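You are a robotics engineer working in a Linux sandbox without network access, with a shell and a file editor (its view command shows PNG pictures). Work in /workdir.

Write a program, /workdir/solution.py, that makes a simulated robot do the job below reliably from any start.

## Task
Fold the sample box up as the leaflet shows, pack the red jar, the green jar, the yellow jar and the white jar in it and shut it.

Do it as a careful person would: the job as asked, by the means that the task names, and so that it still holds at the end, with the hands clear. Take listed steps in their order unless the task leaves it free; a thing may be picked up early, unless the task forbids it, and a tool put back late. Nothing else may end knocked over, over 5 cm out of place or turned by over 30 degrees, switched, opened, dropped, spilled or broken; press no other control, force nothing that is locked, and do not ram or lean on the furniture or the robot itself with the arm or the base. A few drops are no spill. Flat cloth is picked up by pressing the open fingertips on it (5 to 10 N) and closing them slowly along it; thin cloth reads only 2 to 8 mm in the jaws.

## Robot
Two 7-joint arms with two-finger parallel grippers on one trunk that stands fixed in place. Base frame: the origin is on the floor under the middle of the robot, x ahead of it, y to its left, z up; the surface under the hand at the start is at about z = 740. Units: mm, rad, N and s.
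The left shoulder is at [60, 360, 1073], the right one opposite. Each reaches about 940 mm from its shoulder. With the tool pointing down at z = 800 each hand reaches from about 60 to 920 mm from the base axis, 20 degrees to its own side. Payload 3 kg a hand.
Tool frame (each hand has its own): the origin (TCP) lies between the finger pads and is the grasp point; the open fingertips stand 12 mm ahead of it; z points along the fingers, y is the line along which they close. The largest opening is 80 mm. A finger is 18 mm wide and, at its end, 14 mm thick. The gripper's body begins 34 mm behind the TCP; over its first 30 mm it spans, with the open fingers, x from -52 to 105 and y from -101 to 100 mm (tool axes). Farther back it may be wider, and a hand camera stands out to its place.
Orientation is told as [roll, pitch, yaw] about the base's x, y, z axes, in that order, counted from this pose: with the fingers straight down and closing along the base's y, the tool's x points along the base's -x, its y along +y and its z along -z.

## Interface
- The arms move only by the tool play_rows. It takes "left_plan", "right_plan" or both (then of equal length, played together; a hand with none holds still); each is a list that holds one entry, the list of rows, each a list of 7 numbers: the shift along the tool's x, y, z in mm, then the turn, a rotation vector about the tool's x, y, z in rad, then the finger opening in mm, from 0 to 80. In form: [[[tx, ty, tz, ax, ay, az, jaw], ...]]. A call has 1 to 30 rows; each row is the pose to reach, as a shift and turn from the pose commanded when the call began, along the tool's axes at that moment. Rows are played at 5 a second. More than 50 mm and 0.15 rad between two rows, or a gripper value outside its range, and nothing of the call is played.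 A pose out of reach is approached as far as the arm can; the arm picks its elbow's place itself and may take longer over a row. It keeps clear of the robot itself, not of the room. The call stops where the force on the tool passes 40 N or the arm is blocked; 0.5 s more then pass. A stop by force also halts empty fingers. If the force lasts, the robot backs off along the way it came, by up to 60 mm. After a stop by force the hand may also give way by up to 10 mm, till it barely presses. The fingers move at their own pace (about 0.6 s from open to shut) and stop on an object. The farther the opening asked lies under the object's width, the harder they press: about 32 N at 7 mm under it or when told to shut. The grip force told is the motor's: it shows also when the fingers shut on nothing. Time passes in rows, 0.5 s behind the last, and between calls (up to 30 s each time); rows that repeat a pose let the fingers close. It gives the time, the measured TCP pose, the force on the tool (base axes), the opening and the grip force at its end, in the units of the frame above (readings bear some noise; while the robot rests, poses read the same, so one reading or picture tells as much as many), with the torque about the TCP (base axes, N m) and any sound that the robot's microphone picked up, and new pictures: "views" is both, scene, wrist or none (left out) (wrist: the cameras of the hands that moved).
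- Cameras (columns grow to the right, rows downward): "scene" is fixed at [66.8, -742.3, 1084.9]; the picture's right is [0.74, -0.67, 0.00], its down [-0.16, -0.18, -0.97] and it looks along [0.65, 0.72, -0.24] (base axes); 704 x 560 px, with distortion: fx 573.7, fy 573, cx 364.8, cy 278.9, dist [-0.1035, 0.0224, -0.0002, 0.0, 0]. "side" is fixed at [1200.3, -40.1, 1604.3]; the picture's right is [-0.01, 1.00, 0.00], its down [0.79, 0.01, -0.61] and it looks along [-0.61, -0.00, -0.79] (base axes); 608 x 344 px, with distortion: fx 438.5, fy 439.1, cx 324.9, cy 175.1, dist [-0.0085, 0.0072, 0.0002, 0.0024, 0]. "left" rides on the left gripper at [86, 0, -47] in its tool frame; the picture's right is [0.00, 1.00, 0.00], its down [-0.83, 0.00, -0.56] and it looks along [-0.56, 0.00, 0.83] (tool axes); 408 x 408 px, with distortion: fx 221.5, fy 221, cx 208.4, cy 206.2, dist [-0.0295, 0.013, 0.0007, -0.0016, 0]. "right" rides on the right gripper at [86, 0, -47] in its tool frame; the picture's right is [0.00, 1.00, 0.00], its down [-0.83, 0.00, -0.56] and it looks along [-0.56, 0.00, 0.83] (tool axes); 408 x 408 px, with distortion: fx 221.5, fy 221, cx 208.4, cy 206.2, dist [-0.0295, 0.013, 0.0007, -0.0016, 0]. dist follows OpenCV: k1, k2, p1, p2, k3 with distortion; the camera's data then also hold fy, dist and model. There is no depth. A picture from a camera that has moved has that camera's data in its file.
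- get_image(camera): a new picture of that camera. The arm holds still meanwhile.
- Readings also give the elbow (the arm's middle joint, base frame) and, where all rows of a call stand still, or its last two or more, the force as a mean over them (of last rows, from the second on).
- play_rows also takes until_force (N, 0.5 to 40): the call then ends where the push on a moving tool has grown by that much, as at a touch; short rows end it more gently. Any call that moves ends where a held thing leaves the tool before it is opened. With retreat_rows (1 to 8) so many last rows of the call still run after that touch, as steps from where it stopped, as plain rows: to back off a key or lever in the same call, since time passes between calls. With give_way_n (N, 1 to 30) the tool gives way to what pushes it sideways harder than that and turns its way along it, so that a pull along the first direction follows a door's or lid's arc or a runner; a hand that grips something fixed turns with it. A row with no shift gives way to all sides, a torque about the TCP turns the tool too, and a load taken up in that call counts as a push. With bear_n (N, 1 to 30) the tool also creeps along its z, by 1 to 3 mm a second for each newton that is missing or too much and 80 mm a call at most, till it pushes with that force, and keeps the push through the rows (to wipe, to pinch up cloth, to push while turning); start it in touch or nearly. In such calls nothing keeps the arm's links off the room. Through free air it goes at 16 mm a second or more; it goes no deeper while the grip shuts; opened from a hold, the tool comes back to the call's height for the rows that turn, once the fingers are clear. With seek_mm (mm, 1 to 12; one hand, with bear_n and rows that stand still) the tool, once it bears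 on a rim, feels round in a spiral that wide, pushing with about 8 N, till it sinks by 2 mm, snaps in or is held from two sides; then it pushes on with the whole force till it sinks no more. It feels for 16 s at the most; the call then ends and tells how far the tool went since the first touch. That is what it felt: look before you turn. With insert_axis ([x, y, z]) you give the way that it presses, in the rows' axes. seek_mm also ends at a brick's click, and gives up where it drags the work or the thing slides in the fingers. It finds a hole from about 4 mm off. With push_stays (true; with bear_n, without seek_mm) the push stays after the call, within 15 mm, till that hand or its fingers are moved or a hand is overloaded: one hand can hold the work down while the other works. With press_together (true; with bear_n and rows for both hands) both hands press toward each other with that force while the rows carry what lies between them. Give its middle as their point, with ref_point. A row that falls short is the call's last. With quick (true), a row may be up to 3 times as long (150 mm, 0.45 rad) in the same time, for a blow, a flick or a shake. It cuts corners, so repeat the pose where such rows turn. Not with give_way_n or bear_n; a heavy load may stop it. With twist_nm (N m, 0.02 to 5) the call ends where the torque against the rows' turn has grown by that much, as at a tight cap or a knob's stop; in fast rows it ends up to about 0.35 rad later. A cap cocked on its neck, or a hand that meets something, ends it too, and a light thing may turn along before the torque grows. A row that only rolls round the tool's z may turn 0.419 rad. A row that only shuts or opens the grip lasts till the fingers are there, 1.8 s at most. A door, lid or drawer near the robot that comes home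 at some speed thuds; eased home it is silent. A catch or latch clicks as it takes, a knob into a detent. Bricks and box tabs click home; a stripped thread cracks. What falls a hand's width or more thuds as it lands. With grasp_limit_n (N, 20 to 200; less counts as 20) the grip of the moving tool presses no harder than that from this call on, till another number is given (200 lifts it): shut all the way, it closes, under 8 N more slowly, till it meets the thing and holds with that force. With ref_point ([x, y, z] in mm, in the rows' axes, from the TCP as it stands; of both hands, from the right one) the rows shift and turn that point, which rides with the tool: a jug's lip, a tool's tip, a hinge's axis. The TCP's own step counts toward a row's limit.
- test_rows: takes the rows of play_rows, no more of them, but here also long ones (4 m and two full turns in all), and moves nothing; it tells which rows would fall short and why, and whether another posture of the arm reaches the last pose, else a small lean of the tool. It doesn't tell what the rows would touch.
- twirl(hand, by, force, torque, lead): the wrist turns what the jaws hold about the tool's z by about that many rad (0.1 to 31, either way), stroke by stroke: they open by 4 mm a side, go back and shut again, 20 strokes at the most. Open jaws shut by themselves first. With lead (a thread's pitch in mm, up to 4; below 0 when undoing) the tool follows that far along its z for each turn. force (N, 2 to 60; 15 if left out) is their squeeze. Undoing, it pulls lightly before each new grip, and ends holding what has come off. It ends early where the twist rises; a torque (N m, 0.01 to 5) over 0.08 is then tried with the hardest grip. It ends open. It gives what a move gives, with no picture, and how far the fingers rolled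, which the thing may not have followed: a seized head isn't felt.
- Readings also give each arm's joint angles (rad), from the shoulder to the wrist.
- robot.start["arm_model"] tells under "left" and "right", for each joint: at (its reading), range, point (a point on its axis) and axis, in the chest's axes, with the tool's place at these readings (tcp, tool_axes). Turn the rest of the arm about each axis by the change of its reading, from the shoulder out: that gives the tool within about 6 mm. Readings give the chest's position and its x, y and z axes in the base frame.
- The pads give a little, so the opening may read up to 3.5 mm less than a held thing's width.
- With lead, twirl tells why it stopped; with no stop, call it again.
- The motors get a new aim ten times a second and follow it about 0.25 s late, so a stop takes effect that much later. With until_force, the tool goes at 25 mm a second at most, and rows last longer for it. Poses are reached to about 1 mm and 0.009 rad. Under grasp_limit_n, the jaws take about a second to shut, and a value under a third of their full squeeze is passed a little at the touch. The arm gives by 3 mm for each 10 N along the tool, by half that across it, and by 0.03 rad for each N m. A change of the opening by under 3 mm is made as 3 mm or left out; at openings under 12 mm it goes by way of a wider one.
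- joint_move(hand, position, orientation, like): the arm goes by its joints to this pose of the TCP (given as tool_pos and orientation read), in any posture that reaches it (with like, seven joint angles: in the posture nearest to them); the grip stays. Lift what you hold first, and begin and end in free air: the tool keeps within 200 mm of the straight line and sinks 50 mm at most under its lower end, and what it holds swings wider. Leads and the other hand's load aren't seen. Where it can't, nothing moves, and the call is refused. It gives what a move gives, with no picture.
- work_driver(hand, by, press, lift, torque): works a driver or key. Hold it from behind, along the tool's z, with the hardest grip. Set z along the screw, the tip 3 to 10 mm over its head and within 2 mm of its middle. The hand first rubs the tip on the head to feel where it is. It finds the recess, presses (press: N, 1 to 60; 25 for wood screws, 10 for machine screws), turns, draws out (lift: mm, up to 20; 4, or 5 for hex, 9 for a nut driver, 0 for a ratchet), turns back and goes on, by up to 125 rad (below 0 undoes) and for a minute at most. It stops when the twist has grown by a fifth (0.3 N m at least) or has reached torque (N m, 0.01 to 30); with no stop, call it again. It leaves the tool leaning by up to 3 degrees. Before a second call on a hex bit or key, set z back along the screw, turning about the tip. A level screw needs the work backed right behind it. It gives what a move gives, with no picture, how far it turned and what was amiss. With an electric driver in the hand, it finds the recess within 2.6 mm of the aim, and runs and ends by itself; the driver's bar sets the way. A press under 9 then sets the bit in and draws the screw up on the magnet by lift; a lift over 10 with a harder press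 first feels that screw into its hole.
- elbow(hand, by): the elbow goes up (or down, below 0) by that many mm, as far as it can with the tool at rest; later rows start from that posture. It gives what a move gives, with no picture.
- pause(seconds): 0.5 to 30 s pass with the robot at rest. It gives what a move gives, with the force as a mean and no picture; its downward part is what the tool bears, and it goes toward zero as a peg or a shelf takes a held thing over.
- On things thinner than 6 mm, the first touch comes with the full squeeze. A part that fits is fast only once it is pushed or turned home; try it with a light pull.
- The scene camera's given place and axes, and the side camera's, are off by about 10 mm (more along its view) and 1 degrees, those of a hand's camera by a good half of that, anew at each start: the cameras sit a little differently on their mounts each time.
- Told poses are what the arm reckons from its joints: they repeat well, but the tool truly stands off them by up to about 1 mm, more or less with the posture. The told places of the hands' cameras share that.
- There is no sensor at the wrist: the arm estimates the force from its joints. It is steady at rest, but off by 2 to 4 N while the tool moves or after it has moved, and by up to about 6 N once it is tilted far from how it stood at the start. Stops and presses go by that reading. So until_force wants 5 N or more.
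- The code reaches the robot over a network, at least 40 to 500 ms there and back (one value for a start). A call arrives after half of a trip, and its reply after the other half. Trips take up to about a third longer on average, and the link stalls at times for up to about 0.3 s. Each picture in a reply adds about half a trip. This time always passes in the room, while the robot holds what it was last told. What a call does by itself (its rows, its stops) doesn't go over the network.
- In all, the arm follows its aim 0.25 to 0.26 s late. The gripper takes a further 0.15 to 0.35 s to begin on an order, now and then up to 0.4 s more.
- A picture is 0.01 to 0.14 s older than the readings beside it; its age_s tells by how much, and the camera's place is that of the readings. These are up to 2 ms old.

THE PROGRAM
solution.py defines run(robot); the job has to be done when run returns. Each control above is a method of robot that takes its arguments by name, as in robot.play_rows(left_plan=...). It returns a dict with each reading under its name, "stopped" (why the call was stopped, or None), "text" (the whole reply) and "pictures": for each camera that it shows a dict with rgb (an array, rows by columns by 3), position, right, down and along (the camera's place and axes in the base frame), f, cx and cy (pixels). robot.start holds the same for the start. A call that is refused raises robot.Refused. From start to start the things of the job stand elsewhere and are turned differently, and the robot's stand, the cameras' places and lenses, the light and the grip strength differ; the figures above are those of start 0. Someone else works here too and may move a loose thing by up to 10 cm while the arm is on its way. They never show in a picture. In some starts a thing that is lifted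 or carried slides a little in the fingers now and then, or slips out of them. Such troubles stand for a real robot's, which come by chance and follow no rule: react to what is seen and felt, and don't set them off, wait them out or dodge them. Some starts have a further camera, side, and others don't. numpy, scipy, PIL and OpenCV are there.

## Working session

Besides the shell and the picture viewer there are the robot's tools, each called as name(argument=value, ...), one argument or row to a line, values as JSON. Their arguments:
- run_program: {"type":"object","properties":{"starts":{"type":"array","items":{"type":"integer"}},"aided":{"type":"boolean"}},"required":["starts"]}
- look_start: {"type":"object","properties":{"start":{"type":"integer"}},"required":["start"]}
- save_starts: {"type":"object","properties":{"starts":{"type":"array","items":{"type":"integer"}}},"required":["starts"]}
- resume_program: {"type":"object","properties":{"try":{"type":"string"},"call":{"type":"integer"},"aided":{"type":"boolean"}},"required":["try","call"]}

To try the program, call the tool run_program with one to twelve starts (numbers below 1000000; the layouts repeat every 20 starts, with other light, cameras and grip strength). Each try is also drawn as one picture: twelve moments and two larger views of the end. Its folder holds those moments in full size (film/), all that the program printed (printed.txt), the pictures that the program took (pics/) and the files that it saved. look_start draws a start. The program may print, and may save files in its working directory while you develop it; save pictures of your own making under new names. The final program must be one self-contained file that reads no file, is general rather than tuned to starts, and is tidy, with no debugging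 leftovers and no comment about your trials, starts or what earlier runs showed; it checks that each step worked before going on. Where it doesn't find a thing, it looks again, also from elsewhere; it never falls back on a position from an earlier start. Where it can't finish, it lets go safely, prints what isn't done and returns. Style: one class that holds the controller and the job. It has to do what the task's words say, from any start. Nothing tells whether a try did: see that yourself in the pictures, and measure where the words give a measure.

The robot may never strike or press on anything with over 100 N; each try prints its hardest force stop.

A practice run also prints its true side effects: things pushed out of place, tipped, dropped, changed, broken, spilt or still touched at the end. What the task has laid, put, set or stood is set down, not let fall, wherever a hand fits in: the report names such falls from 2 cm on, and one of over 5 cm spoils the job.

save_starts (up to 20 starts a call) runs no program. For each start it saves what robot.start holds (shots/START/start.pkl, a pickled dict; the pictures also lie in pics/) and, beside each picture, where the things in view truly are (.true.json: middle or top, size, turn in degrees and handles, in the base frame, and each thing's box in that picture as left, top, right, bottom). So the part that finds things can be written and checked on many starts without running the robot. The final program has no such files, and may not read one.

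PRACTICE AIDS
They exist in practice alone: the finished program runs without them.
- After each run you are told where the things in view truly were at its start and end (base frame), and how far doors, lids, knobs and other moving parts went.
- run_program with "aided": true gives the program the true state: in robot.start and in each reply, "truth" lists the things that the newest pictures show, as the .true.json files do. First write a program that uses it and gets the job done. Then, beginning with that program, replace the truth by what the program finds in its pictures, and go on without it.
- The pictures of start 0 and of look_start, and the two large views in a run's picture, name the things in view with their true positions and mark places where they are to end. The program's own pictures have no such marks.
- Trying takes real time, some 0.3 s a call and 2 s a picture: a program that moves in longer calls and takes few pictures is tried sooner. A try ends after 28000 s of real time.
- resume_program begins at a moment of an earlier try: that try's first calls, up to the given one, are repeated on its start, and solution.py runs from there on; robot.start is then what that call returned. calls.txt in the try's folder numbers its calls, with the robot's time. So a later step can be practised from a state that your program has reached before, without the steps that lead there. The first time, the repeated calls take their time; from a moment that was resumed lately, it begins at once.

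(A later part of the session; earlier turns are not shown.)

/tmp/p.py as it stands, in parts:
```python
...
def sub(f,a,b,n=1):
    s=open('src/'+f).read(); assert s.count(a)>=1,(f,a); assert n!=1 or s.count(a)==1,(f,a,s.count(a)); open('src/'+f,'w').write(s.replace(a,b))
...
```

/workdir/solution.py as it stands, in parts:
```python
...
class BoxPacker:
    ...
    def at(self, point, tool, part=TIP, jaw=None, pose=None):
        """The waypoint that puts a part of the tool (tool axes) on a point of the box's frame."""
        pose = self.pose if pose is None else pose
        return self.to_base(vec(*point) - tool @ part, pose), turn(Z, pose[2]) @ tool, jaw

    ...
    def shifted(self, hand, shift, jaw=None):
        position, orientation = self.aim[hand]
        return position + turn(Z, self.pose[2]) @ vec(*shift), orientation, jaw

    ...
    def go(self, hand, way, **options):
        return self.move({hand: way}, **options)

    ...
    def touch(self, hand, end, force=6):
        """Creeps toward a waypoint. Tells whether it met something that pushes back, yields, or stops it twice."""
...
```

```bash
cd /workdir && sed -n 1,88p src/d_job.py && sed -n 158,700p src/d_job.py | head -300
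```

```text
    # ------------------------------------------------------------------ placing the box

    def rolled(self):
        return self.angles['front'] > 75 and self.angles['inner'] > 65

    def loose_jars(self):
        return {name: place for name, place in self.jars.items() if not self.is_packed(name)}

    def work_place(self, needs):
        """The box's pose in which both arms reach it, and how much farther out it may stand.

        Each need is (how far the work reaches out beyond the box's middle, from Y, to Y).
        """
        edge, depth = self.free_table()
        x = handy = max(520, edge + 115)
        far_out, leftward, reach, ahead = (0, -85, 730, 140) if self.rolled() else (125, 150, 720, 260)
        for _ in range(2):
            lowest = SHOULDER['left'][1] - leftward - np.sqrt(max(reach ** 2 - (x + far_out - SHOULDER['left'][0]) ** 2, 0))
            highest = min([-50] + [jar[1] - ahead for jar in self.loose_jars().values() if abs(jar[0] - x) < 230])
            y = max(min(self.pose[1], highest - 5), lowest + 5)
            ys = y - self.cells[0, :, 1]
            limit = min(depth[(ys > a) & (ys < b)].min() - out for out, a, b in (*needs, (152, -215, 215), (142, 215, 320)))
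            x = max(min(handy, limit - 6), edge + 80)
        return vec(x, y, 180), np.clip(limit - x, 6, 20)

    def make_room(self, *needs):
        """Slides the box to its place of work, with nothing in the hands' way."""
        for _ in range(6):
            target, leeway = self.work_place(needs)
            self.clear_way(target)
            off = self.pose - target
            if -np.clip(target[0] - 500, 8, 20) < off[0] < leeway and abs(off[1]) < 9 and abs(off[2]) < 3.5:
                return
            self.slide(target)
        raise RuntimeError('the box does not slide into place')

    def in_the_way(self, place, target):
        """Whether a jar at this place would meet the box on its way to the target, or the hands at work there."""
        point = vec(*place, TABLE)
        x, y, _ = np.abs(self.to_box(point, target) - 60 * Y)
        if x < 182 and y < (185 if self.rolled() else 308):
            return True
        for f in np.linspace(0.1, 1, 10):
            x, y, _ = self.to_box(point, self.pose + f * (target - self.pose))
            reaches = [(90, -80)] if self.rolled() else [(138, -133), (83, -191)]
            if any(np.hypot(max(abs(x) - half, 0), max(end - y, 0)) < JAR_RADIUS + 3 and y < 340 for half, end in reaches):
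                return True
        return False

    def clear_way(self, target):
        """Sets the jars that are in the way aside."""
        names = [name for name, place in self.loose_jars().items() if self.in_the_way(place, target)]
        for name in names:
            spot = next((spot for spot in self.free_spots(self.jars[name])
                         if self.gap(spot, name) > 85 and not self.in_the_way(spot - (0, 45), target)), None)
            if spot is None:
                raise RuntimeError(f'there is no room to set the {name} jar aside')
            self.set_down(spot, self.pick_up(name), lift=45)
        if names:
            self.look()

    def slide(self, target):
        """Presses on both ends of the box and draws it over the table."""
        points = {'left': vec(0, -73, WALL) if self.rolled() else vec(0, -165, CARD), 'right': vec(0, 160, CARD)}
        tools = {'left': self.within_reach('left', points['left'], lean(0, -8) @ FRONT), 'right': lean(0, 4) @ BACK}

        def ways(poses, up):
            return {hand: [self.at(points[hand] + Z * up, tools[hand], self.foot(tools[hand]), 0, pose) for pose in poses]
                    for hand in HANDS}

        def between_hands():
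            left, right = (self.measured(hand)[0] for hand in HANDS)
            return vec(*(left + right)[:2] / 2, np.degrees(np.arctan2(*(left - right)[1::-1])))
        self.move(ways([self.pose], 60))
        self.check_unmoved(*HANDS)
        self.move(ways([self.pose], 3), step=12)
        self.move(ways([self.pose], 0), step=0.6, rest=1)
        self.move(ways([self.pose], 0), rest=4, bear_n=8)
        way = target - self.pose
        way += np.clip(way * 0.3, (-5, -2, -1), (2, 2, 1))      # the arms and the pads give a little
        before = between_hands()
        with contextlib.suppress(RuntimeError):                 # if the fingertips judder, see how far the box came
            self.move(ways([self.pose + f * way for f in np.linspace(0.2, 1, 5)], 0), step=6, rest=1, bear_n=8)
        self.pose = self.pose + between_hands() - before
        self.look()

    # ------------------------------------------------------------------ folding one panel

    # ------------------------------------------------------------------ the leaflet's steps

    def hold_end(self, hand, y=167):
        self.hold(hand, (0, END[hand] * y, CARD), at_own_end(hand, 18), 80)

    def start_side(self, side, sign, hand):
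        self.make_room(*[(245, 0, 130)] * (sign < 0))
        self.hold_end(OTHER[hand], 64)
        self.go(hand, self.at((sign * 150, END[hand] * 110, 100), at_own_end(hand, 12), jaw=0))
        self.crease(hand, side + ' side', (sign * 86.5, END[hand] * 55), 53.5, at_own_end(hand, 12), 62, 43, dwell=4)

    def stand_side(self, side, sign, hand):
        self.make_room(*[(245, -45, 60)] * (sign < 0))
        self.hold_end(OTHER[hand])
        self.bend(hand, side + ' side', (sign * 86.5, END[hand] * 10), 53.5, at_own_end(hand, 8), 138, 43)

    def fold_ear(self, name, sx, hand):
        """Sweeps an ear of a standing side inward, while the other hand holds the box's other end."""
        sy = END[hand]
        fingers = np.array([(9 * a, 14 * b, 0) for a in (-1, 1) for b in (-1, 1)])

        def pose(a, up=0):
            along, normal = (turn(Z, sx * sy * a) @ way for way in (sy * Y, sx * X))
            tool = lean(sx * np.interp(a, (45, 100), (17, 0)), sy * np.interp(a, (-10, 40), (8, 16))) @ NEAR
            corners = fingers @ tool.T
            height = np.interp(a, (30, 60, 100), (5, 9, 18)) + up - corners[:, 2].min()
            beside = 1.5 - (corners @ normal).min()
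            return self.at(vec(sx * 88, sy * 73.2, height) + 38 * along + beside * normal, tool, jaw=0)
        self.make_room(*[(172, -215, 215)] * (sx < 0))
        self.hold_end(OTHER[hand])
        self.go(hand, pose(-18, 75))
        self.go(hand, pose(-18), step=15)
        self.go(hand, [pose(a) for a in np.linspace(-5, 150, 20)], step=12)
        self.wait(6)
        self.go(hand, [pose(a) for a in np.linspace(150, 72, 7)], step=14)
        self.go(hand, pose(72, 70))
        self.angles[name] = 87

    def look_at_ear(self, name, hand):
        self.look(['near side'], ['far side'], [name])
        if self.angles[name] > 25:
            self.read_ear(name, self.views[HANDS.index(hand)])

    def pinch_near_side(self):
        """Takes the near side between the right hand's fingers and holds it upright."""
        def pose(a, back=0, jaw=None):
            tilt = lean(90 - a, 0)
            tool = tilt @ at_own_end('right', 30)
            return self.at(vec(86.5, 40, 1.5) + 30.5 * tilt[:, 2] - back * tool[:, 2], tool, jaw=jaw)
        start = min(self.angles['near side'], 89)
        self.go('right', pose(start, 70, 36))
        self.check_unmoved('right')
        self.go('right', pose(start), step=15)
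        if not 1 < self.grip('right', 0) < 7:
            raise RuntimeError('the near side is not between the fingers')
        self.go('right', [pose(a) for a in np.linspace(start, 89, 5)], rest=2)
        self.angles['near side'] = 89
        self.holder, self.held_at, self.push = 'right', self.measured('right')[0], 0

    def front_edge(self, front=None, inner=None):
        """The way from the front wall's crease to the tips of the tabs, as they stand or at these angles."""
        if front is None:
            front, inner = self.angles['front'], self.angles['inner']
        return 53.5 * swing(-Y, front)[0] + 60.5 * swing(-Y, front + 2 * inner)[0]

    def lift_front(self):
        """Lifts the front wall off the table and looks how high its edge stays."""
        felt = self.lift_edge('left', vec(48, -191, 0), -Y, 113, NEAR, top=53, press=2, creep=0.1, dwell=2)
        pose = vec(*self.to_base(Y * np.clip(felt[1] + 189.5, -2.5, 2.5))[:2], self.pose[2])
        self.go('left', self.at((48, -170, 130), NEAR, jaw=80), rest=1)
        views = self.photos(['left'])
        self.angles['inner'] = 2.5
        self.read_creases(views, ['front'], {'front': 8})
        self.fit(views, ['front'])
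        self.pose = pose
        if self.front_edge()[2] < 11:
            raise RuntimeError('the front wall has stayed on the table')

    def push_front(self, edges, overlap, last, buckled):
        """Pushes with the back of one finger just under each (edge, slope) of the inner wall, then on through `last`."""
        def slant(y, z):
            """The finger leans back to get under the wall, but never so far that the hand could meet a jar."""
            return min(0.5 * z, 40) if buckled else min(0.45 * z, np.interp(y, (-100, -45), (28, 0)))

        def pose(y, z, back=0, up=0):
            x, jaw = np.interp(y, (-110, -40), (48, 0)), np.interp(y, (-160, -110), (0, 50 if buckled else 64))
            return self.at((x, y - back, z + up), lean(0, -slant(y, z)) @ NEAR, vec(0, -jaw / 2 - 14, 12), jaw)
        way = []
        for edge, slope in edges:
            point = vec(0, -76.5, CARD / 2) + edge
            _, y, z = point - overlap * swing(-Y, max(90 - slant(point[1], point[2] - 10), slope))[0]
            way.append((y, max(z, 3.5)))
        self.go('left', [pose(*way[0], 20, up) for up in (70, 20)])
        self.go('left', pose(*way[0], 16), step=8)
        self.go('left', [pose(*point) for point in way + last], step=6)

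    def raise_front(self):
        """Pushes the front wall up against the ears and the inner wall on over them.

        The card clings to the finger, which therefore keeps its distance from the crease, or the wall would buckle.
        """
        edge = self.front_edge()
        first = min(np.degrees(np.arctan2(edge[2], -edge[1])), 80)
        edges = [((np.linalg.norm(edge) - 1.5 + 0.03 * (a - first)) * swing(-Y, a)[0], a) for a in np.arange(first, 91, 4)]
        self.push_front(edges, 11, [(-62, 98), (-50, 93), (-40, 86), (-30, 76), (-24, 68), (-20, 61)], buckled=False)
        self.close_wall()

    def raise_buckled_front(self):
        """Once the top crease has given, the inner wall folds over first, and the second finger stands the front wall up."""
        first, edges = min(self.angles['front'], 50), []
        for front in np.arange(first, 51, 4):
            loaded = np.interp(front, (13, 43, 50), (30, 58, 75)) * (front > first)
            bend = min(max(2 * self.angles['inner'], loaded), 130 - front)
            edges.append((self.front_edge(front, bend / 2), front + bend))
        self.push_front(edges, 15, [(-72, 78), (-58, 78), (-50, 82), (-39, 87), (-25, 89)], buckled=True)
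        self.go('left', self.astride(-79.5, -37, 50), step=3, rest=2)
        self.close_wall(first=24)

    def astride(self, outside, inside, height):
        """The left hand over the front wall, with the inner faces of its fingers at these two Y."""
        return self.at((0, (inside + outside) / 2, height), NEAR, jaw=inside - outside)

    def close_wall(self, first=8):
        """One finger presses the inner wall down while the other comes up behind the front wall; then both push it home."""
        for a in range(first, 65, 8):
            along, normal = swing(Y, -a)
            _, inside, z = vec(0, -74, WALL) + np.interp(a, (8, 56), (38, 46)) * along - 2 * normal
            self.go('left', self.astride(-79.5 - np.interp(a, (16, 32), (18, 0)) * (first == 8), inside, z), step=3, rest=2)
        self.seat_tabs()

    def seat_tabs(self):
        """Pinches the two walls together, then lets a lighter pinch slip down them till the tabs click into their slots."""
        for light in (8, 6, 7):
            for jaw in (23, 19, 15, 11):
                self.go('left', self.astride(-79.5, jaw - 79.5, 18 - 0.08 * jaw), step=3, rest=3)
            for _ in range(4):              # the tabs may catch on the floor; each new pinch lets them ride on
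                self.go('left', self.at((0, -74.3, 18), NEAR, jaw=0), rest=4)
                width = self.reading['left_gripper_width']
                if width < 4:
                    raise RuntimeError('the rolled wall is not between the fingers')
                if width < 11:
                    break
                self.grip('left', width + 3)
            self.go('left', self.at((0, -74, 13), NEAR), step=0.7)
            self.grip('left', light)
            self.go('left', self.at((0, -74, 1), NEAR), step=0.6, rest=5)
            if self.clicks >= 2:
                self.grip('left', 20)
                self.go('left', self.at((0, -74, -2), NEAR), step=0.6, rest=10)     # the palm levels the wall's top
                return
            self.grip('left', 16)

    def roll_front(self):
        """Rolls the front wall over the ears, while the right hand holds the box by its near side."""
        self.make_room()
        self.go('left', self.at((48, -215, 110), NEAR, jaw=0))
        self.pinch_near_side()
        if self.front_edge()[2] < 13:
            self.lift_front()
        if self.angles['inner'] < 7:
            self.raise_front()
        else:
            self.raise_buckled_front()
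        self.grip('left', 40)
        self.go('left', self.shifted('left', 90 * Z))
        self.grip('right', 36)
        position, orientation = self.aim['right']
        self.go('right', (position - 90 * orientation[:, 2], orientation, None))
        self.angles.update(ROLLED)

    def look_at_wall(self):
        if self.clicks >= 2:
            self.angles.update(ROLLED)
            self.look()
        else:
            self.look(['front', 'inner'], ['near side'], ['far side'])

    def lock_tabs(self):
        """Takes the rolled wall between the fingers once more to seat its tabs."""
        self.go('left', self.astride(-94, -24, 90))
        self.check_unmoved('left')
        self.go('left', self.astride(-94, -24, 20), step=8)
        self.go('left', [self.astride(-79.5, -40, 20), self.astride(-79.5, -52, 16)], step=2)
        self.seat_tabs()
        self.grip('left', 40)
        self.go('left', self.shifted('left', 90 * Z))

    def hold_lid(self):
        self.hold('left', (0, 152, CARD), lean(0, -18) @ FRONT, 50)

    def fold_wing(self, side, sign):
        self.make_room(*[(236, 205, 305)] * (sign < 0))
        self.hold_lid()
        self.crease('right', side + ' wing', (sign * 82, 243), 45.5, lean(0, 20) @ BACK, 158, 32)

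    def fold_flap(self):
        self.make_room()
        self.hold_lid()
        self.go('right', self.at((0, 335, 120), lean(0, 10) @ BACK, jaw=0))
        self.crease('right', 'flap', (0, 272.5), 44.5, lean(0, 20) @ BACK, 122, 33, lifting_tool=NEAR)

    # ------------------------------------------------------------------ the jars

    def is_packed(self, name):
        """Whether a jar stands in the box, clear of where the wings and the flap come down."""
        if name not in self.jars or not self.rolled() or self.axis[name][2] < 1:
            return False
        x, y, _ = self.to_box(vec(*self.jars[name], TABLE))
        return abs(x) < 57 and -42 < y < 56

    def gap(self, place, name):
        """How far a place is from the middle of the nearest other jar."""
        return min([np.linalg.norm(place - other) for key, other in self.jars.items() if key != name] + [np.inf])

    def free_spots(self, near):
        """Spots on the table, on the left hand's side, in order of their distance from a place."""
        edge, _ = self.free_table()
        table = cv2.blur((self.bare | self.covered).astype(np.float32), (21, 21)) > 0.9
        x, y = self.cells[..., 0], self.cells[..., 1]
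        spots = self.cells[table & (x > max(edge + 70, 400)) & (x < 700) & (y > 0) & (x % 12 == 0) & (y % 12 == 0)]
        return sorted(spots, key=lambda spot: np.linalg.norm(spot - near))

    def grip_for(self, name):
        """The left hand's orientation (base frame) in which its fingers keep clearest of the other jars and the box."""
        place, axis = self.jars[name], self.axis[name]
        yaws = range(-30, 151, 10) if axis[2] else (np.degrees(np.arctan2(axis[1], axis[0])) + vec(30, 120)) % 180 - 30

        def room(yaw):
            gaps = [48]
            for finger in (place + s * 35 * turn(Z, yaw)[:2, 0] for s in (-1, 1)):
                x, y, _ = np.abs(self.to_box(vec(*finger, TABLE)))
                gaps += [self.gap(finger, name), abs(max(x - 85, y - 74)) - 5 + JAR_RADIUS]
            return min(gaps) - 0.02 * abs(yaw - 10)
        tool = turn(Z, max(yaws, key=room) + 180 - self.pose[2]) @ FRONT
        return turn(Z, self.pose[2]) @ self.within_reach('left', self.to_box(vec(*place, TABLE)), tool)

    def hover(self, name, height):
        """Brings the open left hand over a jar and takes a picture."""
        tool = self.grip_for(name)
        self.go('left', [(vec(*self.jars[name], TABLE + z), tool, 60) for z in (max(height, 100), height)], step=30, rest=1)
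        return self.photos(['left'])[0]

    def come_over(self, name):
        """Follows a jar, wherever it has got to, till the left hand is right over it."""
        for _ in range(5):
            self.rise(120)
            places = ((540, 230), self.pose[:2] + (0, 90), (640, 300), (440, 400), (620, 80))
            if name not in self.jars and not any(self.sight(name, *self.look_down({'left': place}, 330)) for place in places):
                break
            expected = self.jars[name]
            if self.sight(name, self.hover(name, 135)) and np.linalg.norm(self.jars[name] - expected) < 15:
                return
        raise RuntimeError(f'the {name} jar is not to be seen')

    def grasp(self, name):
        """Takes the jar under the left hand; gives the orientation that it is held in."""
        tool, place = self.grip_for(name), vec(*self.jars[name], TABLE + GRASP)
        self.go('left', [(vec(*place[:2], self.aim['left'][0][2]), tool, 60), (place + 26 * Z, tool, 60)], step=25)
        if self.touch('left', (place, tool, 60), force=8) or not 25 < self.grip('left', 0) < 42:
            raise RuntimeError(f'the {name} jar is not between the fingers')
        self.carried = name
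        return tool

    def pick_up(self, name):
        """Takes a jar with the left hand, standing it up first if it has fallen over; gives the hand's orientation."""
        doubted = np.zeros(2)
        for _ in range(8):
            self.come_over(name)
            place = self.jars[name]
            if self.axis[name][2] < 1:
                self.stand_up(name)
            elif np.linalg.norm(place - doubted) < 4:
                return self.grasp(name)
            else:
                match, seen = self.find_jar(name, self.hover(name, 58))
                if match > 0.35 and np.linalg.norm(seen - place) < 5:
                    return self.grasp(name)
                doubted = place
        raise RuntimeError(f'the {name} jar does not stand where it was seen')

    def set_down(self, place, tool, floor=0, lift=0):
        """Carries the held jar to a place, lowers it till it stands, and lets go."""
        spot = vec(*place, TABLE + GRASP + floor)
        position, orientation = self.aim['left']
        height = max(position[2], TABLE + GRASP + lift)
        self.go('left', [(vec(*position[:2], height), orientation, 0), (vec(*place, height), tool, 0)], step=25)
        stands = self.touch('left', (spot - 3 * Z, tool, 0), force=7)
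        if stands and self.aim['left'][0][2] > spot[2] + 16:
            self.go('left', (vec(*place, height), tool, 0), step=15)
            raise RuntimeError(f'something is under the {self.carried} jar')
        self.jars[self.carried], self.carried = vec(*place), None
        self.go('left', self.shifted('left', 0.7 * Z))
        self.grip('left', 47)
        self.go('left', self.shifted('left', 90 * Z), step=25)

    def stand_up(self, name):
        """Rolls a fallen jar a quarter turn over its rim; if the hand has no room to lean there, carries it elsewhere first."""
        place, axis = self.jars[name], self.axis[name]
        box = np.vstack([points[0, 0, :, :2] for points in self.shape(self.pose, self.angles).values()])
        _, depth = self.free_table()
```

```bash
cd /workdir && ls runs/076_start63 | head -30; grep -n -E "^ *(33[6-9]|34[0-9]|35[0-2])\b" runs/076_start63/trace.txt | cut -c1-260 | head -40
```

```text
calls.txt
film
film.png
joints.txt
log.txt
pics
printed.txt
solution.py
state_016.pkl
state_028.pkl
state_041.pkl
state_073.pkl
state_086.pkl
state_116.pkl
state_134.pkl
state_146.pkl
state_164.pkl
state_183.pkl
state_200.pkl
state_217.pkl
state_234.pkl
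state_280.pkl
state_292.pkl
state_321.pkl
state_333.pkl
state_352.pkl
state_381.pkl
state_411.pkl
state_431.pkl
state_453.pkl
336:336 570.3 play_rows play<hold<hold_lid L(1.3,158.2,22.4)F(1,1,1)w50q0.4 R(-1.5,246.0,150.4)F(-1,0,2)w80q0.5  
337:337 573.3 play_rows play<hold<hold_lid L(0.6,158.1,18.2)F(1,1,2)w50q0.4 R(-1.6,246.0,150.4)F(-1,0,2)w80q0.5 stopped in row 12 (left hand): the force on the tool changed by as much as was asked; the  
338:338 574.6 play_rows play<hold<hold_lid L(0.6,158.1,18.1)F(-1,2,5)w50q0.4 R(-1.6,246.0,150.4)F(-1,0,2)w80q0.5  
339:339 576.2 play_rows play<press<hold L(0.6,158.2,17.8)F(5,-5,22)w50q0.4 R(-1.2,245.8,150.7)F(-1,0,2)w80q0.5  
340:340 577.8 play_rows play<crease<fold_wing L(0.4,158.4,17.8)F(5,-5,23)w50q0.4 R(137.7,246.4,96.2)F(-2,1,2)w0q0.5  
341:341 578.9 play_rows play<settle<find_edge L(0.2,158.6,17.8)F(4,-3,22)w50q0.4 R(149.8,237.5,33.7)F(-1,1,2)w0q0.6  
342:342 580.3 play_rows play<settle<find_edge L(-0.2,159.0,17.8)F(4,-4,23)w50q0.4 R(149.9,238.8,17.4)F(-0,1,2)w0q0.6  
343:343 582.2 play_rows play<find_edge<lift_edge L(-0.2,159.0,17.8)F(4,-3,22)w50q0.4 R(149.8,238.6,15.1)F(-0,-0,2)w0q0.6  
344:344 583.6 play_rows play<touch<find_edge L(-1.0,159.0,18.6)F(-2,2,2)w50q0.4 R(146.7,239.9,18.5)F(-2,3,5)w0q0.5 stopped in row 5 (right hand): the force on the tool passed its limit at 40 N (the reading 
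345:345 584.3 play_rows play<press L(0.4,159.4,18.4)F(1,1,1)w50q0.4 R(146.5,238.9,15.1)F(-0,3,2)w0q0.5 stopped in row 1 (right hand): the force on the tool passed its limit at 40 N (the reading 
346:346 584.9 play_rows play<let_go<let_go L(0.6,159.5,18.3)F(2,-0,2)w50q0.4 R(146.7,238.3,14.5)F(0,1,3)w0q0.6 stopped in row 1 (right hand): the force on the tool passed its limit at 40 N (the reading 
347:347 586.6 play_rows play<let_go<let_go L(0.6,159.6,18.3)F(2,0,-0)w50q0.4 R(147.5,253.5,66.0)F(-1,-0,0)w0q0.5  
348:348 588.2 play_rows play<rise<perch<look L(1.1,159.0,151.5)F(1,2,-0)w50q0.5 R(146.6,254.0,151.1)F(2,2,2)w0q0.5  
349:349 590.7 play_rows play<perch<look<look L(-0.5,-130.0,152.0)F(1,0,0)w80q0.4 R(-0.6,245.0,151.4)F(-0,-0,2)w80q0.6  
350:350 591.6 elbow perch<look<look<succeeds<achieve L(-0.5,-130.0,152.0)F(1,1,0)w80q0.4 R(-0.4,245.3,151.5)F(-0,-0,2)w80q0.6  
351:351 None get_image photos<perch<look<look<succeeds   
352:352 None get_image photos<perch<look<look<succeeds   
```

```bash
cd /workdir && grep -n "passed its limit" runs/076_start63/log.txt | cut -c1-700; grep -E "^(34[0-9]) " runs/076_start63/joints.txt | cut -c1-250; sed -n 458,700p src/d_job.py | tail -150
```

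```text
46:[344 582s]   stop play<touch<find_edge stopped in row 5 (right hand): the force on the tool passed its limit at 40 N (the readings are from
47:[345 584s]   stop play<press stopped in row 1 (right hand): the force on the tool passed its limit at 40 N (the readings are from
49:[346 584s]   stop play<let_go<let_go stopped in row 1 (right hand): the force on the tool passed its limit at 40 N (the readings are from
340 0.569 1.049 0.398 1.447 -0.23 0.471 -0.654 -0.421 -0.065 0.517 2.89 0.993 0.461 -2.384
341 0.571 1.051 0.398 1.445 -0.23 0.471 -0.654 -0.401 0.237 0.552 2.819 1.288 0.234 -2.69
342 0.569 1.051 0.398 1.445 -0.23 0.471 -0.654 -0.414 0.325 0.555 2.78 1.354 0.185 -2.791
343 0.569 1.051 0.398 1.445 -0.23 0.471 -0.654 -0.415 0.337 0.555 2.773 1.365 0.178 -2.805
344 0.569 1.047 0.396 1.449 -0.23 0.471 -0.653 -0.407 0.316 0.545 2.78 1.323 0.192 -2.759
345 0.569 1.047 0.398 1.45 -0.23 0.469 -0.653 -0.408 0.333 0.548 2.772 1.34 0.182 -2.779
346 0.571 1.049 0.398 1.449 -0.23 0.469 -0.653 -0.408 0.339 0.55 2.768 1.346 0.18 -2.786
347 0.571 1.047 0.398 1.449 -0.23 0.469 -0.653 -0.407 0.059 0.496 2.882 1.091 0.363 -2.527
348 0.51 0.794 0.471 1.539 -0.183 0.635 -0.639 -0.417 -0.347 0.457 2.943 0.848 0.696 -2.253
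349 0.173 0.319 0.419 2.189 -0.201 0.67 -0.859 -0.559 0.068 0.621 2.541 -0.07 0.546 -1.429
            raise RuntimeError('the flap slipped from the fingers')
        self.go('right', [pose(56, 11), pose(48, 11), pose(50), pose(42), pose(34)], step=20)
        self.grip('right', 50)
        self.go('right', pose(34, back=50))
        self.go('right', self.shifted('right', 80 * Y, jaw=0))

    def behind_lid(self, back, lid, distance, slant, jaw):
        """The right hand's leading fingertip on the lid's outer face, at these angles and so far from the lid's crease."""
        along, normal = swing(Y, back + lid)
        tool = lean(0, slant) @ NEAR
        point = vec(0, 76.5, 1.5) + 53 * swing(Y, back)[0] + distance * along
        return self.at(point + normal * (1.5 + 7 * abs(tool[:, 1] @ normal)), tool, vec(0, jaw / 2 + 7, 12), jaw)

    def cupping(self, gap, back=90):
        """The wide open right hand: one finger behind the back wall, the other on the lid, open by `gap` degrees."""
        a, recline = np.radians(gap), turn(X, back - 90)
        slant = gap + np.degrees(np.arcsin((1.5 - 1.8 * np.sin(a) + 10.5 * np.cos(a)) / 80))
        return self.at(vec(0, 76.5, 1.5) + recline @ vec(0, 1.8, 42.5), recline @ lean(0, slant) @ NEAR, vec(0, -40, 12), 80)

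    def raise_lid(self):
        """Pushes the lid up from behind till the back wall stands, then on over the box."""
        first = min(self.angles['back'], 70) - 5
        approach = ((first + 8, 197), (first, 162), (first, 127))
        self.go('right', [self.behind_lid(a, 0, distance, 48, 0) for a, distance in approach])
        self.go('right', [self.behind_lid(a, 0, np.interp(a, (40, 90), (127, 119)), np.interp(a, (50, 90), (48, 55)),
                                          np.interp(a, (50, 90), (0, 80))) for a in np.linspace(first + 4, 90, 13)], step=15)
        self.go('right', [self.behind_lid(90, a, np.interp(a, (0, 35), (119, 86)), np.interp(a, (0, 35), (55, 61)), 80)
                          for a in range(0, 31, 6)], step=15)
        self.go('right', [self.cupping(gap) for gap in (55, 50, 45, 40, 36, 32)], step=5)

    def return_lid(self):
        """Brings a lid that has been creased and has sprung open over the box again."""
        start = vec(self.angles['back'], self.angles['lid'])
        back = min(start[0] + (130 - start.sum()) / 1.75, 90)       # both creases give under one finger
        end, start = vec(back, 130 - back), start - 8
        self.go('right', [self.behind_lid(*start, distance, 50, 80) for distance in (170, 100)], step=25)
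        self.go('right', [self.behind_lid(*start + f * (end - start), 100 - 12 * f, 50, 80)
                          for f in np.linspace(0, 1, 10)], step=10)
        self.go('right', [self.cupping(90 - end[1] + f * (end[1] - 58), back + f * (90 - back))
                          for f in np.linspace(0, 1, 6)], step=5)

    def tuck_flap(self, tool):
        """Bends the flap in with the left hand and lowers it behind the front wall; tells whether the lid then came down."""
        def pushing(gap, droop):
            along, normal = swing(Y, 180 + droop)
            edge = vec(0, 76.5, 54.5) + 143 * swing(Y, 180 - gap)[0]
            return self.at(edge + 26 * along + (1.5 + 9 * abs(tool[:, 0] @ normal)) * normal, tool, jaw=70)
        self.go('right', [self.cupping(gap) for gap in (28, 24)], step=5)
        position, orientation, _ = pushing(24, 36)
        self.go('left', [(position - 25 * turn(Z, self.pose[2])[:, 1], orientation, None), pushing(24, 36)], step=10)
        self.go('left', [pushing(24, droop) for droop in (42, 48, 54, 60, 66, 72, 78, 82, 86)], step=5)
        gaps = (22, 20, 18, 16.5, 15.5)
        self.move({'left': [pushing(gap, np.interp(gap, (15.5, 24), (88, 86))) for gap in gaps],
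                   'right': [self.cupping(gap) for gap in gaps]}, step=3)
        self.go('left', [self.shifted('left', (0, -12, 2)), self.shifted('left', (0, -60, 30))], step=6)
        return not self.go('right', [self.cupping(gap) for gap in (12, 8, 5, 3)], step=2, until_force=22)

    def shut(self):
        flat = self.angles['back'] < 15
        if flat and self.angles['lid'] > 30:
            raise RuntimeError('the back wall has not come up with the lid')
        if flat:
            self.make_room()
        tool = lean(0, -70) @ BACK      # nearly level, so that the lid can come down over the hand
        self.rise(270)
        self.take_posture('left', self.at((0, -150, 270), tool), wrist=(1.6, 1.1, 0.7))
        self.hold('left', (0, -70, WALL), tool, 70, 13)
        if flat:
            self.angles['back'] = 27
            self.crease_back_wall()
        else:
            self.go('right', self.at((0, 330, 230), lean(0, 30) @ NEAR, jaw=0))
        if self.angles['lid'] < 15:
            self.raise_lid()
        else:
            self.return_lid()
        self.angles.update(back=90, lid=90, flap=88)
        self.aim['left'] = self.measured('left')
        self.settle('left', [self.shifted('left', (0, -5, 12)), self.shifted('left', (0, -45, 20))], step=10)
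        if not any(self.tuck_flap(tool) for _ in range(3)):
            raise RuntimeError('the lid catches on something')
        self.go('right', [self.cupping(gap) for gap in (1.5, 0.3)], step=2, until_force=20)
        self.wait(5)
        self.go('right', [self.shifted('right', (0, 3, 3)), self.shifted('right', (0, 10, 60))], step=4)

    def is_shut(self):
        return self.angles['back'] > 78 and self.angles['back'] + self.angles['lid'] > 172.5

    # ------------------------------------------------------------------ the job

    def steps(self):
        """Each step: what it is for, what does it, what measures the outcome, and whether it is done."""
        def measuring(*groups, **options):
            return partial(self.look, *groups, **options)

        def above(angle, crease):
            return lambda: self.angles[crease] > angle
        yield 'find the blank', self.survey, lambda: None, lambda: bool(self.views)
        sides = (('near', 1, 'left'), ('far', -1, 'right'))      # with the hand whose arm keeps clear of the other there
        for side, sign, hand in sides:
            yield (f'lift the {side} side', partial(self.start_side, side, sign, hand),
                   measuring([side + ' side']), above(23, side + ' side'))
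        for side, sign, hand in reversed(sides):
            yield (f'stand the {side} side up', partial(self.stand_side, side, sign, hand),
                   measuring([side + ' side']), above(70, side + ' side'))
        for (side, sign, _), (end, hand) in itertools.product(sides, (('back', 'right'), ('front', 'left'))):
            ear = f'{side} {end} ear'
            yield (f'fold the {ear} in', partial(self.fold_ear, ear, sign, hand),
                   partial(self.look_at_ear, ear, hand), above(70, ear))
        yield 'roll the front wall over the ears', self.roll_front, self.look_at_wall, self.rolled
        yield 'lock the tabs', self.lock_tabs, self.look_at_wall, lambda: self.clicks >= 2
        for side, sign in (('far', -1), ('near', 1)):
            yield (f'fold the {side} wing', partial(self.fold_wing, side, sign),
                   measuring([side + ' wing']), above(87, side + ' wing'))
        yield 'fold the flap', self.fold_flap, measuring(['flap']), above(60, 'flap')
        for count, name in enumerate(JARS, 1):
            yield f'pack the {name} jar', self.pack, self.check_packed, partial(self.all_packed, JARS[:count])
        yield 'shut the lid', self.shut, measuring(['back', 'lid'], height=250), self.is_shut

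    def succeeds(self, what, action):
        """Whether an action runs to its end; if not, the hands let go. Pictures that show nothing usable end it, too."""
        try:
            action()
        except (RuntimeError, ValueError, LookupError, cv2.error, self.robot.Refused) as trouble:
            print(f'{what}: {trouble}')
            self.let_go()
            return False
        return True

    def achieve(self, what, act, measure, done):
        """Works at one step till its outcome is seen; gives up after five tries or if nothing can be seen."""
        for _ in range(5):
            if done():
                return True
            self.succeeds(what, act)
            if not (self.succeeds(what, measure) or self.succeeds(what, measure)):
                return False
        return done()

    def run(self):
        steps = list(self.steps())
        for number, step in enumerate(steps):
            if not self.achieve(*step):
                print('Not done:', '; '.join(what for what, *_ in steps[number:]))
                return
        print('The box is folded, packed and shut.')


def run(robot):
    BoxPacker(robot).run()
```

```bash
cd /workdir && cat dev/lifts.py; python3 dev/lifts.py runs/075_* runs/076_* 2>&1 | cut -c1-260 | head -40
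```

```text
import re,sys,glob,numpy as np
rows=[]
for d in sorted(sum([glob.glob(f'runs/{r}_start*') for r in sys.argv[1:]],[])):
    steps=[(int(m.group(1)),m.group(2).strip()) for l in open(d+'/log.txt') if (m:=re.match(r'\[(\d+) \d+s\] == (.*)',l))]
    T=[l.split() for l in open(d+'/trace.txt')]
    for i,(c,name) in enumerate(steps):
        end=steps[i+1][0] if i+1<len(steps) else 1e9
        L=[t for t in T if c<int(t[0])<=end and len(t)>5 and ('find_edge' in t[3] or 'lift_edge' in t[3])]
        if not L: continue
        k=4 if ('near side' in name or 'roll' in name) else 5
        def P(t): return [float(x) for x in re.match(r'.\((.*?)\)F\((.*?)\)',t[k]).group(1).split(',')], [float(x) for x in re.match(r'.\((.*?)\)F\((.*?)\)',t[k]).group(2).split(',')]
        low=[t for t in L if t[3].startswith('play<find_edge')]; tc=[t for t in L if 'touch' in t[3]]; li=[t for t in L if t[3].startswith('play<lift_edge')]
        if not low or not tc: print('odd',d,name); continue
        base=re.sub(r' \d$','',name); again=i+1<len(steps) and steps[i+1][1].startswith(base)
        rows.append((base,d[5:],again,P(low[0])[0][2],'T' if 'stopped' in low[0] else '',P(tc[-1])[0][2],P(li[0])[0][2] if li else 0,np.hypot(*P(li[0])[1][:2]) if li else 0,np.hypot(*P(li[1])[1][:2]) if len(li)>1 else 0))
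for b in sorted({r[0] for r in rows}):
    R=[r for r in rows if r[0]==b]; ok=np.array([[r[3],r[5],r[6],r[7],r[8]] for r in R if not r[2]])
    print(b,len(R),'touched',sum(r[4]=='T' for r in R),'ok: low/touch/press z, Fpress, Ftop min',ok.min(0).round(1),'med',np.median(ok,0).round(1),'max',ok.max(0).round(1))
    for r in R:
        if r[2]: print('    FAIL',r[1],r[3:7],round(r[7]),round(r[8]))
```

```bash
cd /workdir && python3 dev/lifts.py 075 076 2>&1 | cut -c1-260 | head -40; echo; python3 dev/lifts.py 070 071 072 073 074 2>&1 | cut -c1-260 | head -40; diff /tmp/src_069/d_job.py src/d_job.py | grep -n -A22 "outside + Z\|dip" | head -60; grep -n "def find_edge" -A14 /tmp/src_069/d_job.py
```

```text
fold the far wing 12 touched 0 ok: low/touch/press z, Fpress, Ftop min [15.1 14.5 15.1  7.1  8.1] med [15.6 14.9 15.6 10.3 11.3] max [16.2 15.6 16.2 13.  12. ]
fold the flap 12 touched 0 ok: low/touch/press z, Fpress, Ftop min [12.3 12.7 12.6  8.  10. ] med [13.2 13.4 13.2 11.1 13.7] max [13.6 13.9 13.7 13.2 16. ]
fold the near wing 13 touched 0 ok: low/touch/press z, Fpress, Ftop min [15.2 15.1 15.   6.1  7.6] med [15.6 15.8 15.4  8.1  9.5] max [16.3 16.3 15.9 10.  12.6]
    FAIL 076_start63 (15.1, '', 18.5, 0) 0 0
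lift the far side 12 touched 0 ok: low/touch/press z, Fpress, Ftop min [13.8 13.7 14.2  7.   6. ] med [14.6 14.2 15.1  9.7  9.4] max [15.4 14.7 15.6 12.2 12.4]
lift the near side 12 touched 0 ok: low/touch/press z, Fpress, Ftop min [14.2 14.3 14.   3.6  6.7] med [14.5 14.8 14.6  7.4  8.9] max [15.2 15.7 15.2  9.5 11.7]
roll the front wall over the ears 12 touched 0 ok: low/touch/press z, Fpress, Ftop min [12.5 12.3 12.3  2.2  2. ] med [13.2 12.9 12.9  3.6  4.3] max [13.5 13.6 13.3  6.1  6.1]

fold the far wing 8 touched 0 ok: low/touch/press z, Fpress, Ftop min [15.3 15.6 16.5  7.2  7.6] med [15.7 16.2 17.  10.5  9.3] max [16.5 16.4 17.6 11.2 10.2]
    FAIL 074_start52 (16.1, '', 17.2, 0) 0 0
    FAIL 074_start52 (16.0, '', 16.8, 17.4) 11 1
fold the flap 6 touched 0 ok: low/touch/press z, Fpress, Ftop min [12.7 12.9 12.5 10.  13.3] med [13.  13.2 13.  11.1 14. ] max [13.5 13.4 13.7 13.  15. ]
fold the near wing 6 touched 0 ok: low/touch/press z, Fpress, Ftop min [15.2 15.4 15.4  8.1  0. ] med [16.  16.  15.8  8.4 10. ] max [16.5 17.  16.3 11.4 11.2]
lift the far side 6 touched 0 ok: low/touch/press z, Fpress, Ftop min [14.9 14.8 15.9  8.2  2.2] med [15.2 15.4 16.2  9.4  9.2] max [15.8 15.7 16.5 10.4 10.4]
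lift the near side 6 touched 0 ok: low/touch/press z, Fpress, Ftop min [14.8 14.8 14.6  6.7  7.2] med [15.  15.1 14.8  7.3  8.3] max [15.5 15.7 15.3  8.5  9.5]
roll the front wall over the ears 6 touched 0 ok: low/touch/press z, Fpress, Ftop min [12.4 12.5 12.5  2.2  2.2] med [12.8 12.8 12.6  3.6  4.5] max [13.9 13.3 13.   4.   6.3]
5:>         if self.go(hand, self.at(outside + Z, tool, foot), step=0.35, until_force=5):
6-99c98,99
7-<         if not self.touch(hand, self.shifted(hand, -16 * outward)):
8----
9:>         dip = max(-outward[0], 0)       # an arm that draws toward the robot rides up a little
10:>         if not self.touch(hand, self.shifted(hand, -16 * outward - dip * Z)):
11-184c184,185
12-<             return self.at(vec(sx * 88, sy * 73.2, height) + 38 * along + (1.5 - (corners @ normal).min()) * normal, tool, jaw=0)
13----
14->             beside = 1.5 - (corners @ normal).min()
15->             return self.at(vec(sx * 88, sy * 73.2, height) + 38 * along + beside * normal, tool, jaw=0)
16-216,218c217,220
17-<     def front_edge(self):
18-<         """The way from the front wall's crease to the tips of the tabs."""
19-<         front, inner = self.angles['front'], self.angles['inner']
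20----
21->     def front_edge(self, front=None, inner=None):
22->         """The way from the front wall's crease to the tips of the tabs, as they stand or at these angles."""
23->         if front is None:
24->             front, inner = self.angles['front'], self.angles['inner']
25-234,238c236,237
26-<     def raise_front(self):
27-<         """Pushes the front wall up against the ears and the inner wall on over them, with the back of one finger.
28-< 
29-<         The card clings to the finger, which therefore keeps its distance from the crease, or the wall would buckle.
30-<         """
31----
32->     def push_front(self, edges, overlap, last, buckled):
89:    def find_edge(self, hand, edge, outward, tool):
90-        """Feels for a flat panel's free edge with the side of the closed fingertips; gives where it is."""
91-        foot = self.foot(tool, toward=-outward)
92-        sunk = (tool @ (foot - self.foot(tool)))[2]
93-        outside = edge + 8 * outward + sunk * Z
94-        self.settle(hand, self.at(outside + 20 * Z, tool, foot, 0))
95-        self.settle(hand, self.at(outside + 2.5 * Z, tool, foot), step=6)
96-        clearance = 1.0 if tool[2, 2] < -0.99 else 1.5      # a leaning fingertip sags toward the table
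97-        if self.go(hand, self.at(outside + clearance * Z, tool, foot), step=0.35, until_force=5):
98-            self.go(hand, self.shifted(hand, 0.7 * Z, jaw=0))
99-        if not self.touch(hand, self.shifted(hand, -16 * outward)):
100-            raise RuntimeError("a panel's edge was not felt")
101-        return self.aimed(hand, foot)
102-
103-    def lift_edge(self, hand, edge, outward, length, tool, top, press, creep=0.06, dwell=3):
```

```bash
cd /workdir && python3 dev/lifts.py 060 061 062 063 064 065 066 067 068 069 074 2>&1 | cut -c1-260 | head -40
```

```text
fold the far wing 18 touched 0 ok: low/touch/press z, Fpress, Ftop min [15.1 15.4 16.4  7.2  2.2] med [15.6 16.2 17.  10.   9.2] max [16.5 16.6 18.  12.  11. ]
    FAIL 064_start50 (16.2, '', 16.2, 17.6) 9 0
    FAIL 074_start52 (16.1, '', 17.2, 0) 0 0
    FAIL 074_start52 (16.0, '', 16.8, 17.4) 11 1
fold the flap 15 touched 0 ok: low/touch/press z, Fpress, Ftop min [12.5 12.8 12.5  9.2 12. ] med [13.2 13.3 13.1 11.  13.3] max [13.7 14.1 14.  14.1 15. ]
fold the near wing 15 touched 0 ok: low/touch/press z, Fpress, Ftop min [14.9 15.4 15.   8.1  0. ] med [15.8 16.  15.7  8.5  9.8] max [16.5 17.  16.3 11.4 11.7]
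lift the far side 17 touched 0 ok: low/touch/press z, Fpress, Ftop min [14.3 14.5 15.7  7.   2.2] med [15.2 15.3 16.2  9.4  9.1] max [15.8 16.  16.8 11.2 11.2]
    FAIL 064_start50 (15.9, '', 16.0, 17.2) 9 2
lift the near side 17 touched 0 ok: low/touch/press z, Fpress, Ftop min [14.5 14.8 14.4  6.1  7.2] med [15.  15.1 14.8  7.6  8.2] max [15.6 15.7 15.5 10.8  9.5]
    FAIL 064_start47 (16.2, '', 15.9, 15.9) 2 1
roll the front wall over the ears 16 touched 0 ok: low/touch/press z, Fpress, Ftop min [12.4 12.5 12.5  1.4  2. ] med [13.  12.9 12.8  3.2  5.1] max [13.9 13.5 13.6  5.1  7.1]
    FAIL 064_start46 (13.5, '', 13.1, 12.9) 11 2
```

```bash
cd /workdir && python3 - <<'E'
import sys; sys.path.insert(0,'/tmp')
from p import *
sub('src/d_job.py',"""        if self.go(hand, self.at(outside + Z, tool, foot), step=0.35, until_force=5):
            self.go(hand, self.shifted(hand, 0.7 * Z, jaw=0))
        dip = max(-outward[0], 0)       # an arm that draws toward the robot rides up a little
        if not self.touch(hand, self.shifted(hand, -16 * outward - dip * Z)):
""","""        sag, ride = 0.4 * (outward[0] > 0), 1.0 * (outward[0] < 0)      # an arm sags as it reaches out, rides up as it draws in
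        if self.go(hand, self.at(outside + (1 + sag) * Z, tool, foot), step=0.35, until_force=5):
            self.go(hand, self.shifted(hand, 0.7 * Z, jaw=0))
        if not self.touch(hand, self.shifted(hand, -16 * outward - ride * Z)):
""")
E
dev/mk final && awk 'length>128' solution.py; wc -l solution.py; python3 -m pyflakes solution.py 2>&1 | head; sed -n 455,612p src/d_job.py | head -100
```

```text
1392 solution.py
python3.13: No module named pyflakes
        place, axis = self.jars[name], self.axis[name]
        box = np.vstack([points[0, 0, :, :2] for points in self.shape(self.pose, self.angles).values()])
        _, depth = self.free_table()

        def room(spot):
            reach = 240 - abs(np.linalg.norm(spot - SHOULDER['left']) - 495)
            beyond = depth[np.abs(self.cells[0, :, 1] - spot[1]) < 110].min() - spot[0] - 70
            return min(self.gap(spot, name), np.linalg.norm(box - spot, axis=1).min(), reach, beyond, 130)
        spot = max(self.free_spots(place), key=room, default=place)
        if room(place) < room(spot) - 10:
            self.set_down(spot, self.grasp(name), lift=72)
            return
        way = X[:2] if axis[2] else axis[:2]
        sign = 1 if way @ turn(Z, 150)[:2, 0] > 0 else -1
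        level = turn(Z, np.degrees(np.arctan2(*sign * way[::-1]))) @ NEAR
        first, last = (24, -46) if sign > 0 else (46, -24)      # the camera keeps the hand from leaning far to its side

        def pose(slant, height, jaw=None):
            tool = lean(*slant * way) @ level
            return vec(*place, TABLE + height) - 3 * tool[:, 2], tool, jaw
        self.go('left', [pose(0, 130, 60), pose(first, 110), pose(first, 50)], step=30)
        if self.touch('left', pose(first, JAR_RADIUS), force=8) or not 34 < self.grip('left', 0) < 42:
            raise RuntimeError(f'the fallen {name} jar is not between the fingers')
        self.go('left', [pose(first, 30), pose(last, 30)], step=10)
        self.touch('left', pose(last, JAR_RADIUS), force=7)
        self.grip('left', 47)
        self.wait(1)
        self.go('left', pose(last, 110), step=20)

    def all_packed(self, names):
        return all(map(self.is_packed, names))

    def pack(self):
        """Sets the first jar that is not yet packed into a free place in the box."""
        name = next(itertools.filterfalse(self.is_packed, JARS))
        others = [self.to_box(vec(*self.jars[other], TABLE))[:2] for other in JARS if other != name and self.is_packed(other)]

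        def room(slot):
            gaps = [0]
            for other in others:
                gaps += [np.linalg.norm(slot - other) - 44, *(np.linalg.norm(slot + (x, 0) - other) - 28 for x in (-30, 30))]
            return min(gaps)

        def handy(spot):
            ahead = -self.to_box(vec(*spot, TABLE))[1]
            return min(self.gap(spot, name), 80, ahead / 2, 780 - np.linalg.norm(spot - SHOULDER['left']))
        slots = [vec(x, y) for y in (26, -22) for x in (-32, 32)]
        slot = max(slots + [vec(x, y) for y in range(-34, 39, 6) for x in range(-40, 41, 5)], key=room)
        self.go('right', self.at((0, 315, 140), BACK))      # out of the left forearm's way
        tool = self.pick_up(name)
        if tool[2, 2] > -0.997:         # held aslant, far out: bring it nearer and take it anew
            self.set_down(max(self.free_spots(self.jars[name]), key=handy), tool, lift=45)
            self.pick_up(name)
        self.set_down(self.to_base(vec(*slot, 0))[:2], turn(Z, self.pose[2]) @ FRONT, floor=CARD, lift=72)

    def check_packed(self):
        """Looks into the box from above and keeps as packed only the jars that are seen standing there."""
        self.look()
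        self.go('left', self.at((0, 10, 190), FRONT, jaw=80), rest=1)
        view, = self.photos(['left'])
        for name in filter(self.is_packed, JARS):
            self.sight(name, view)

    # ------------------------------------------------------------------ shutting the lid

    def crease_back_wall(self):
        """Lifts the lid by its flap till the back wall has taken a set and stays off the table."""
        flap = self.angles['flap']

        def pose(a, bow=0, back=0, jaw=None):
            tool = turn(X, a + bow + flap - 90) @ NEAR
            panels = ((53, a), (143, a + bow), (22, a + bow + flap))
            point = vec(0, 76.5, 1.5) + sum(length * swing(Y, slope)[0] for length, slope in panels)
            return self.at(point - back * tool[:, 2], tool, jaw=jaw)
        self.go('right', pose(0, back=90, jaw=40))
        self.go('right', pose(0), step=20)
        if not 1 < self.grip('right', 0) < 7:
            raise RuntimeError('the flap is not between the fingers')
        self.go('right', [pose(a, min(11, 0.4 * a)) for a in range(4, 65, 4)], step=20)
        self.wait(5)
        if self.reading['right_gripper_width'] < 1:
            raise RuntimeError('the flap slipped from the fingers')
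        self.go('right', [pose(56, 11), pose(48, 11), pose(50), pose(42), pose(34)], step=20)
        self.grip('right', 50)
        self.go('right', pose(34, back=50))
        self.go('right', self.shifted('right', 80 * Y, jaw=0))

    def behind_lid(self, back, lid, distance, slant, jaw):
        """The right hand's leading fingertip on the lid's outer face, at these angles and so far from the lid's crease."""
        along, normal = swing(Y, back + lid)
        tool = lean(0, slant) @ NEAR
        point = vec(0, 76.5, 1.5) + 53 * swing(Y, back)[0] + distance * along
        return self.at(point + normal * (1.5 + 7 * abs(tool[:, 1] @ normal)), tool, vec(0, jaw / 2 + 7, 12), jaw)

    def cupping(self, gap, back=90):
        """The wide open right hand: one finger behind the back wall, the other on the lid, open by `gap` degrees."""
        a, recline = np.radians(gap), turn(X, back - 90)
        slant = gap + np.degrees(np.arcsin((1.5 - 1.8 * np.sin(a) + 10.5 * np.cos(a)) / 80))
        return self.at(vec(0, 76.5, 1.5) + recline @ vec(0, 1.8, 42.5), recline @ lean(0, slant) @ NEAR, vec(0, -40, 12), 80)
Traceback (most recent call last):
  File "<stdin>", line 3, in <module>
  File "/tmp/p.py", line 3, in sub
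    s=open('src/'+f).read(); assert s.count(a)>=1,(f,a); assert n!=1 or s.count(a)==1,(f,a,s.count(a)); open('src/'+f,'w').write(s.replace(a,b))
      ~~~~^^^^^^^^^^
FileNotFoundError: [Errno 2] No such file or directory: 'src/src/d_job.py'
```

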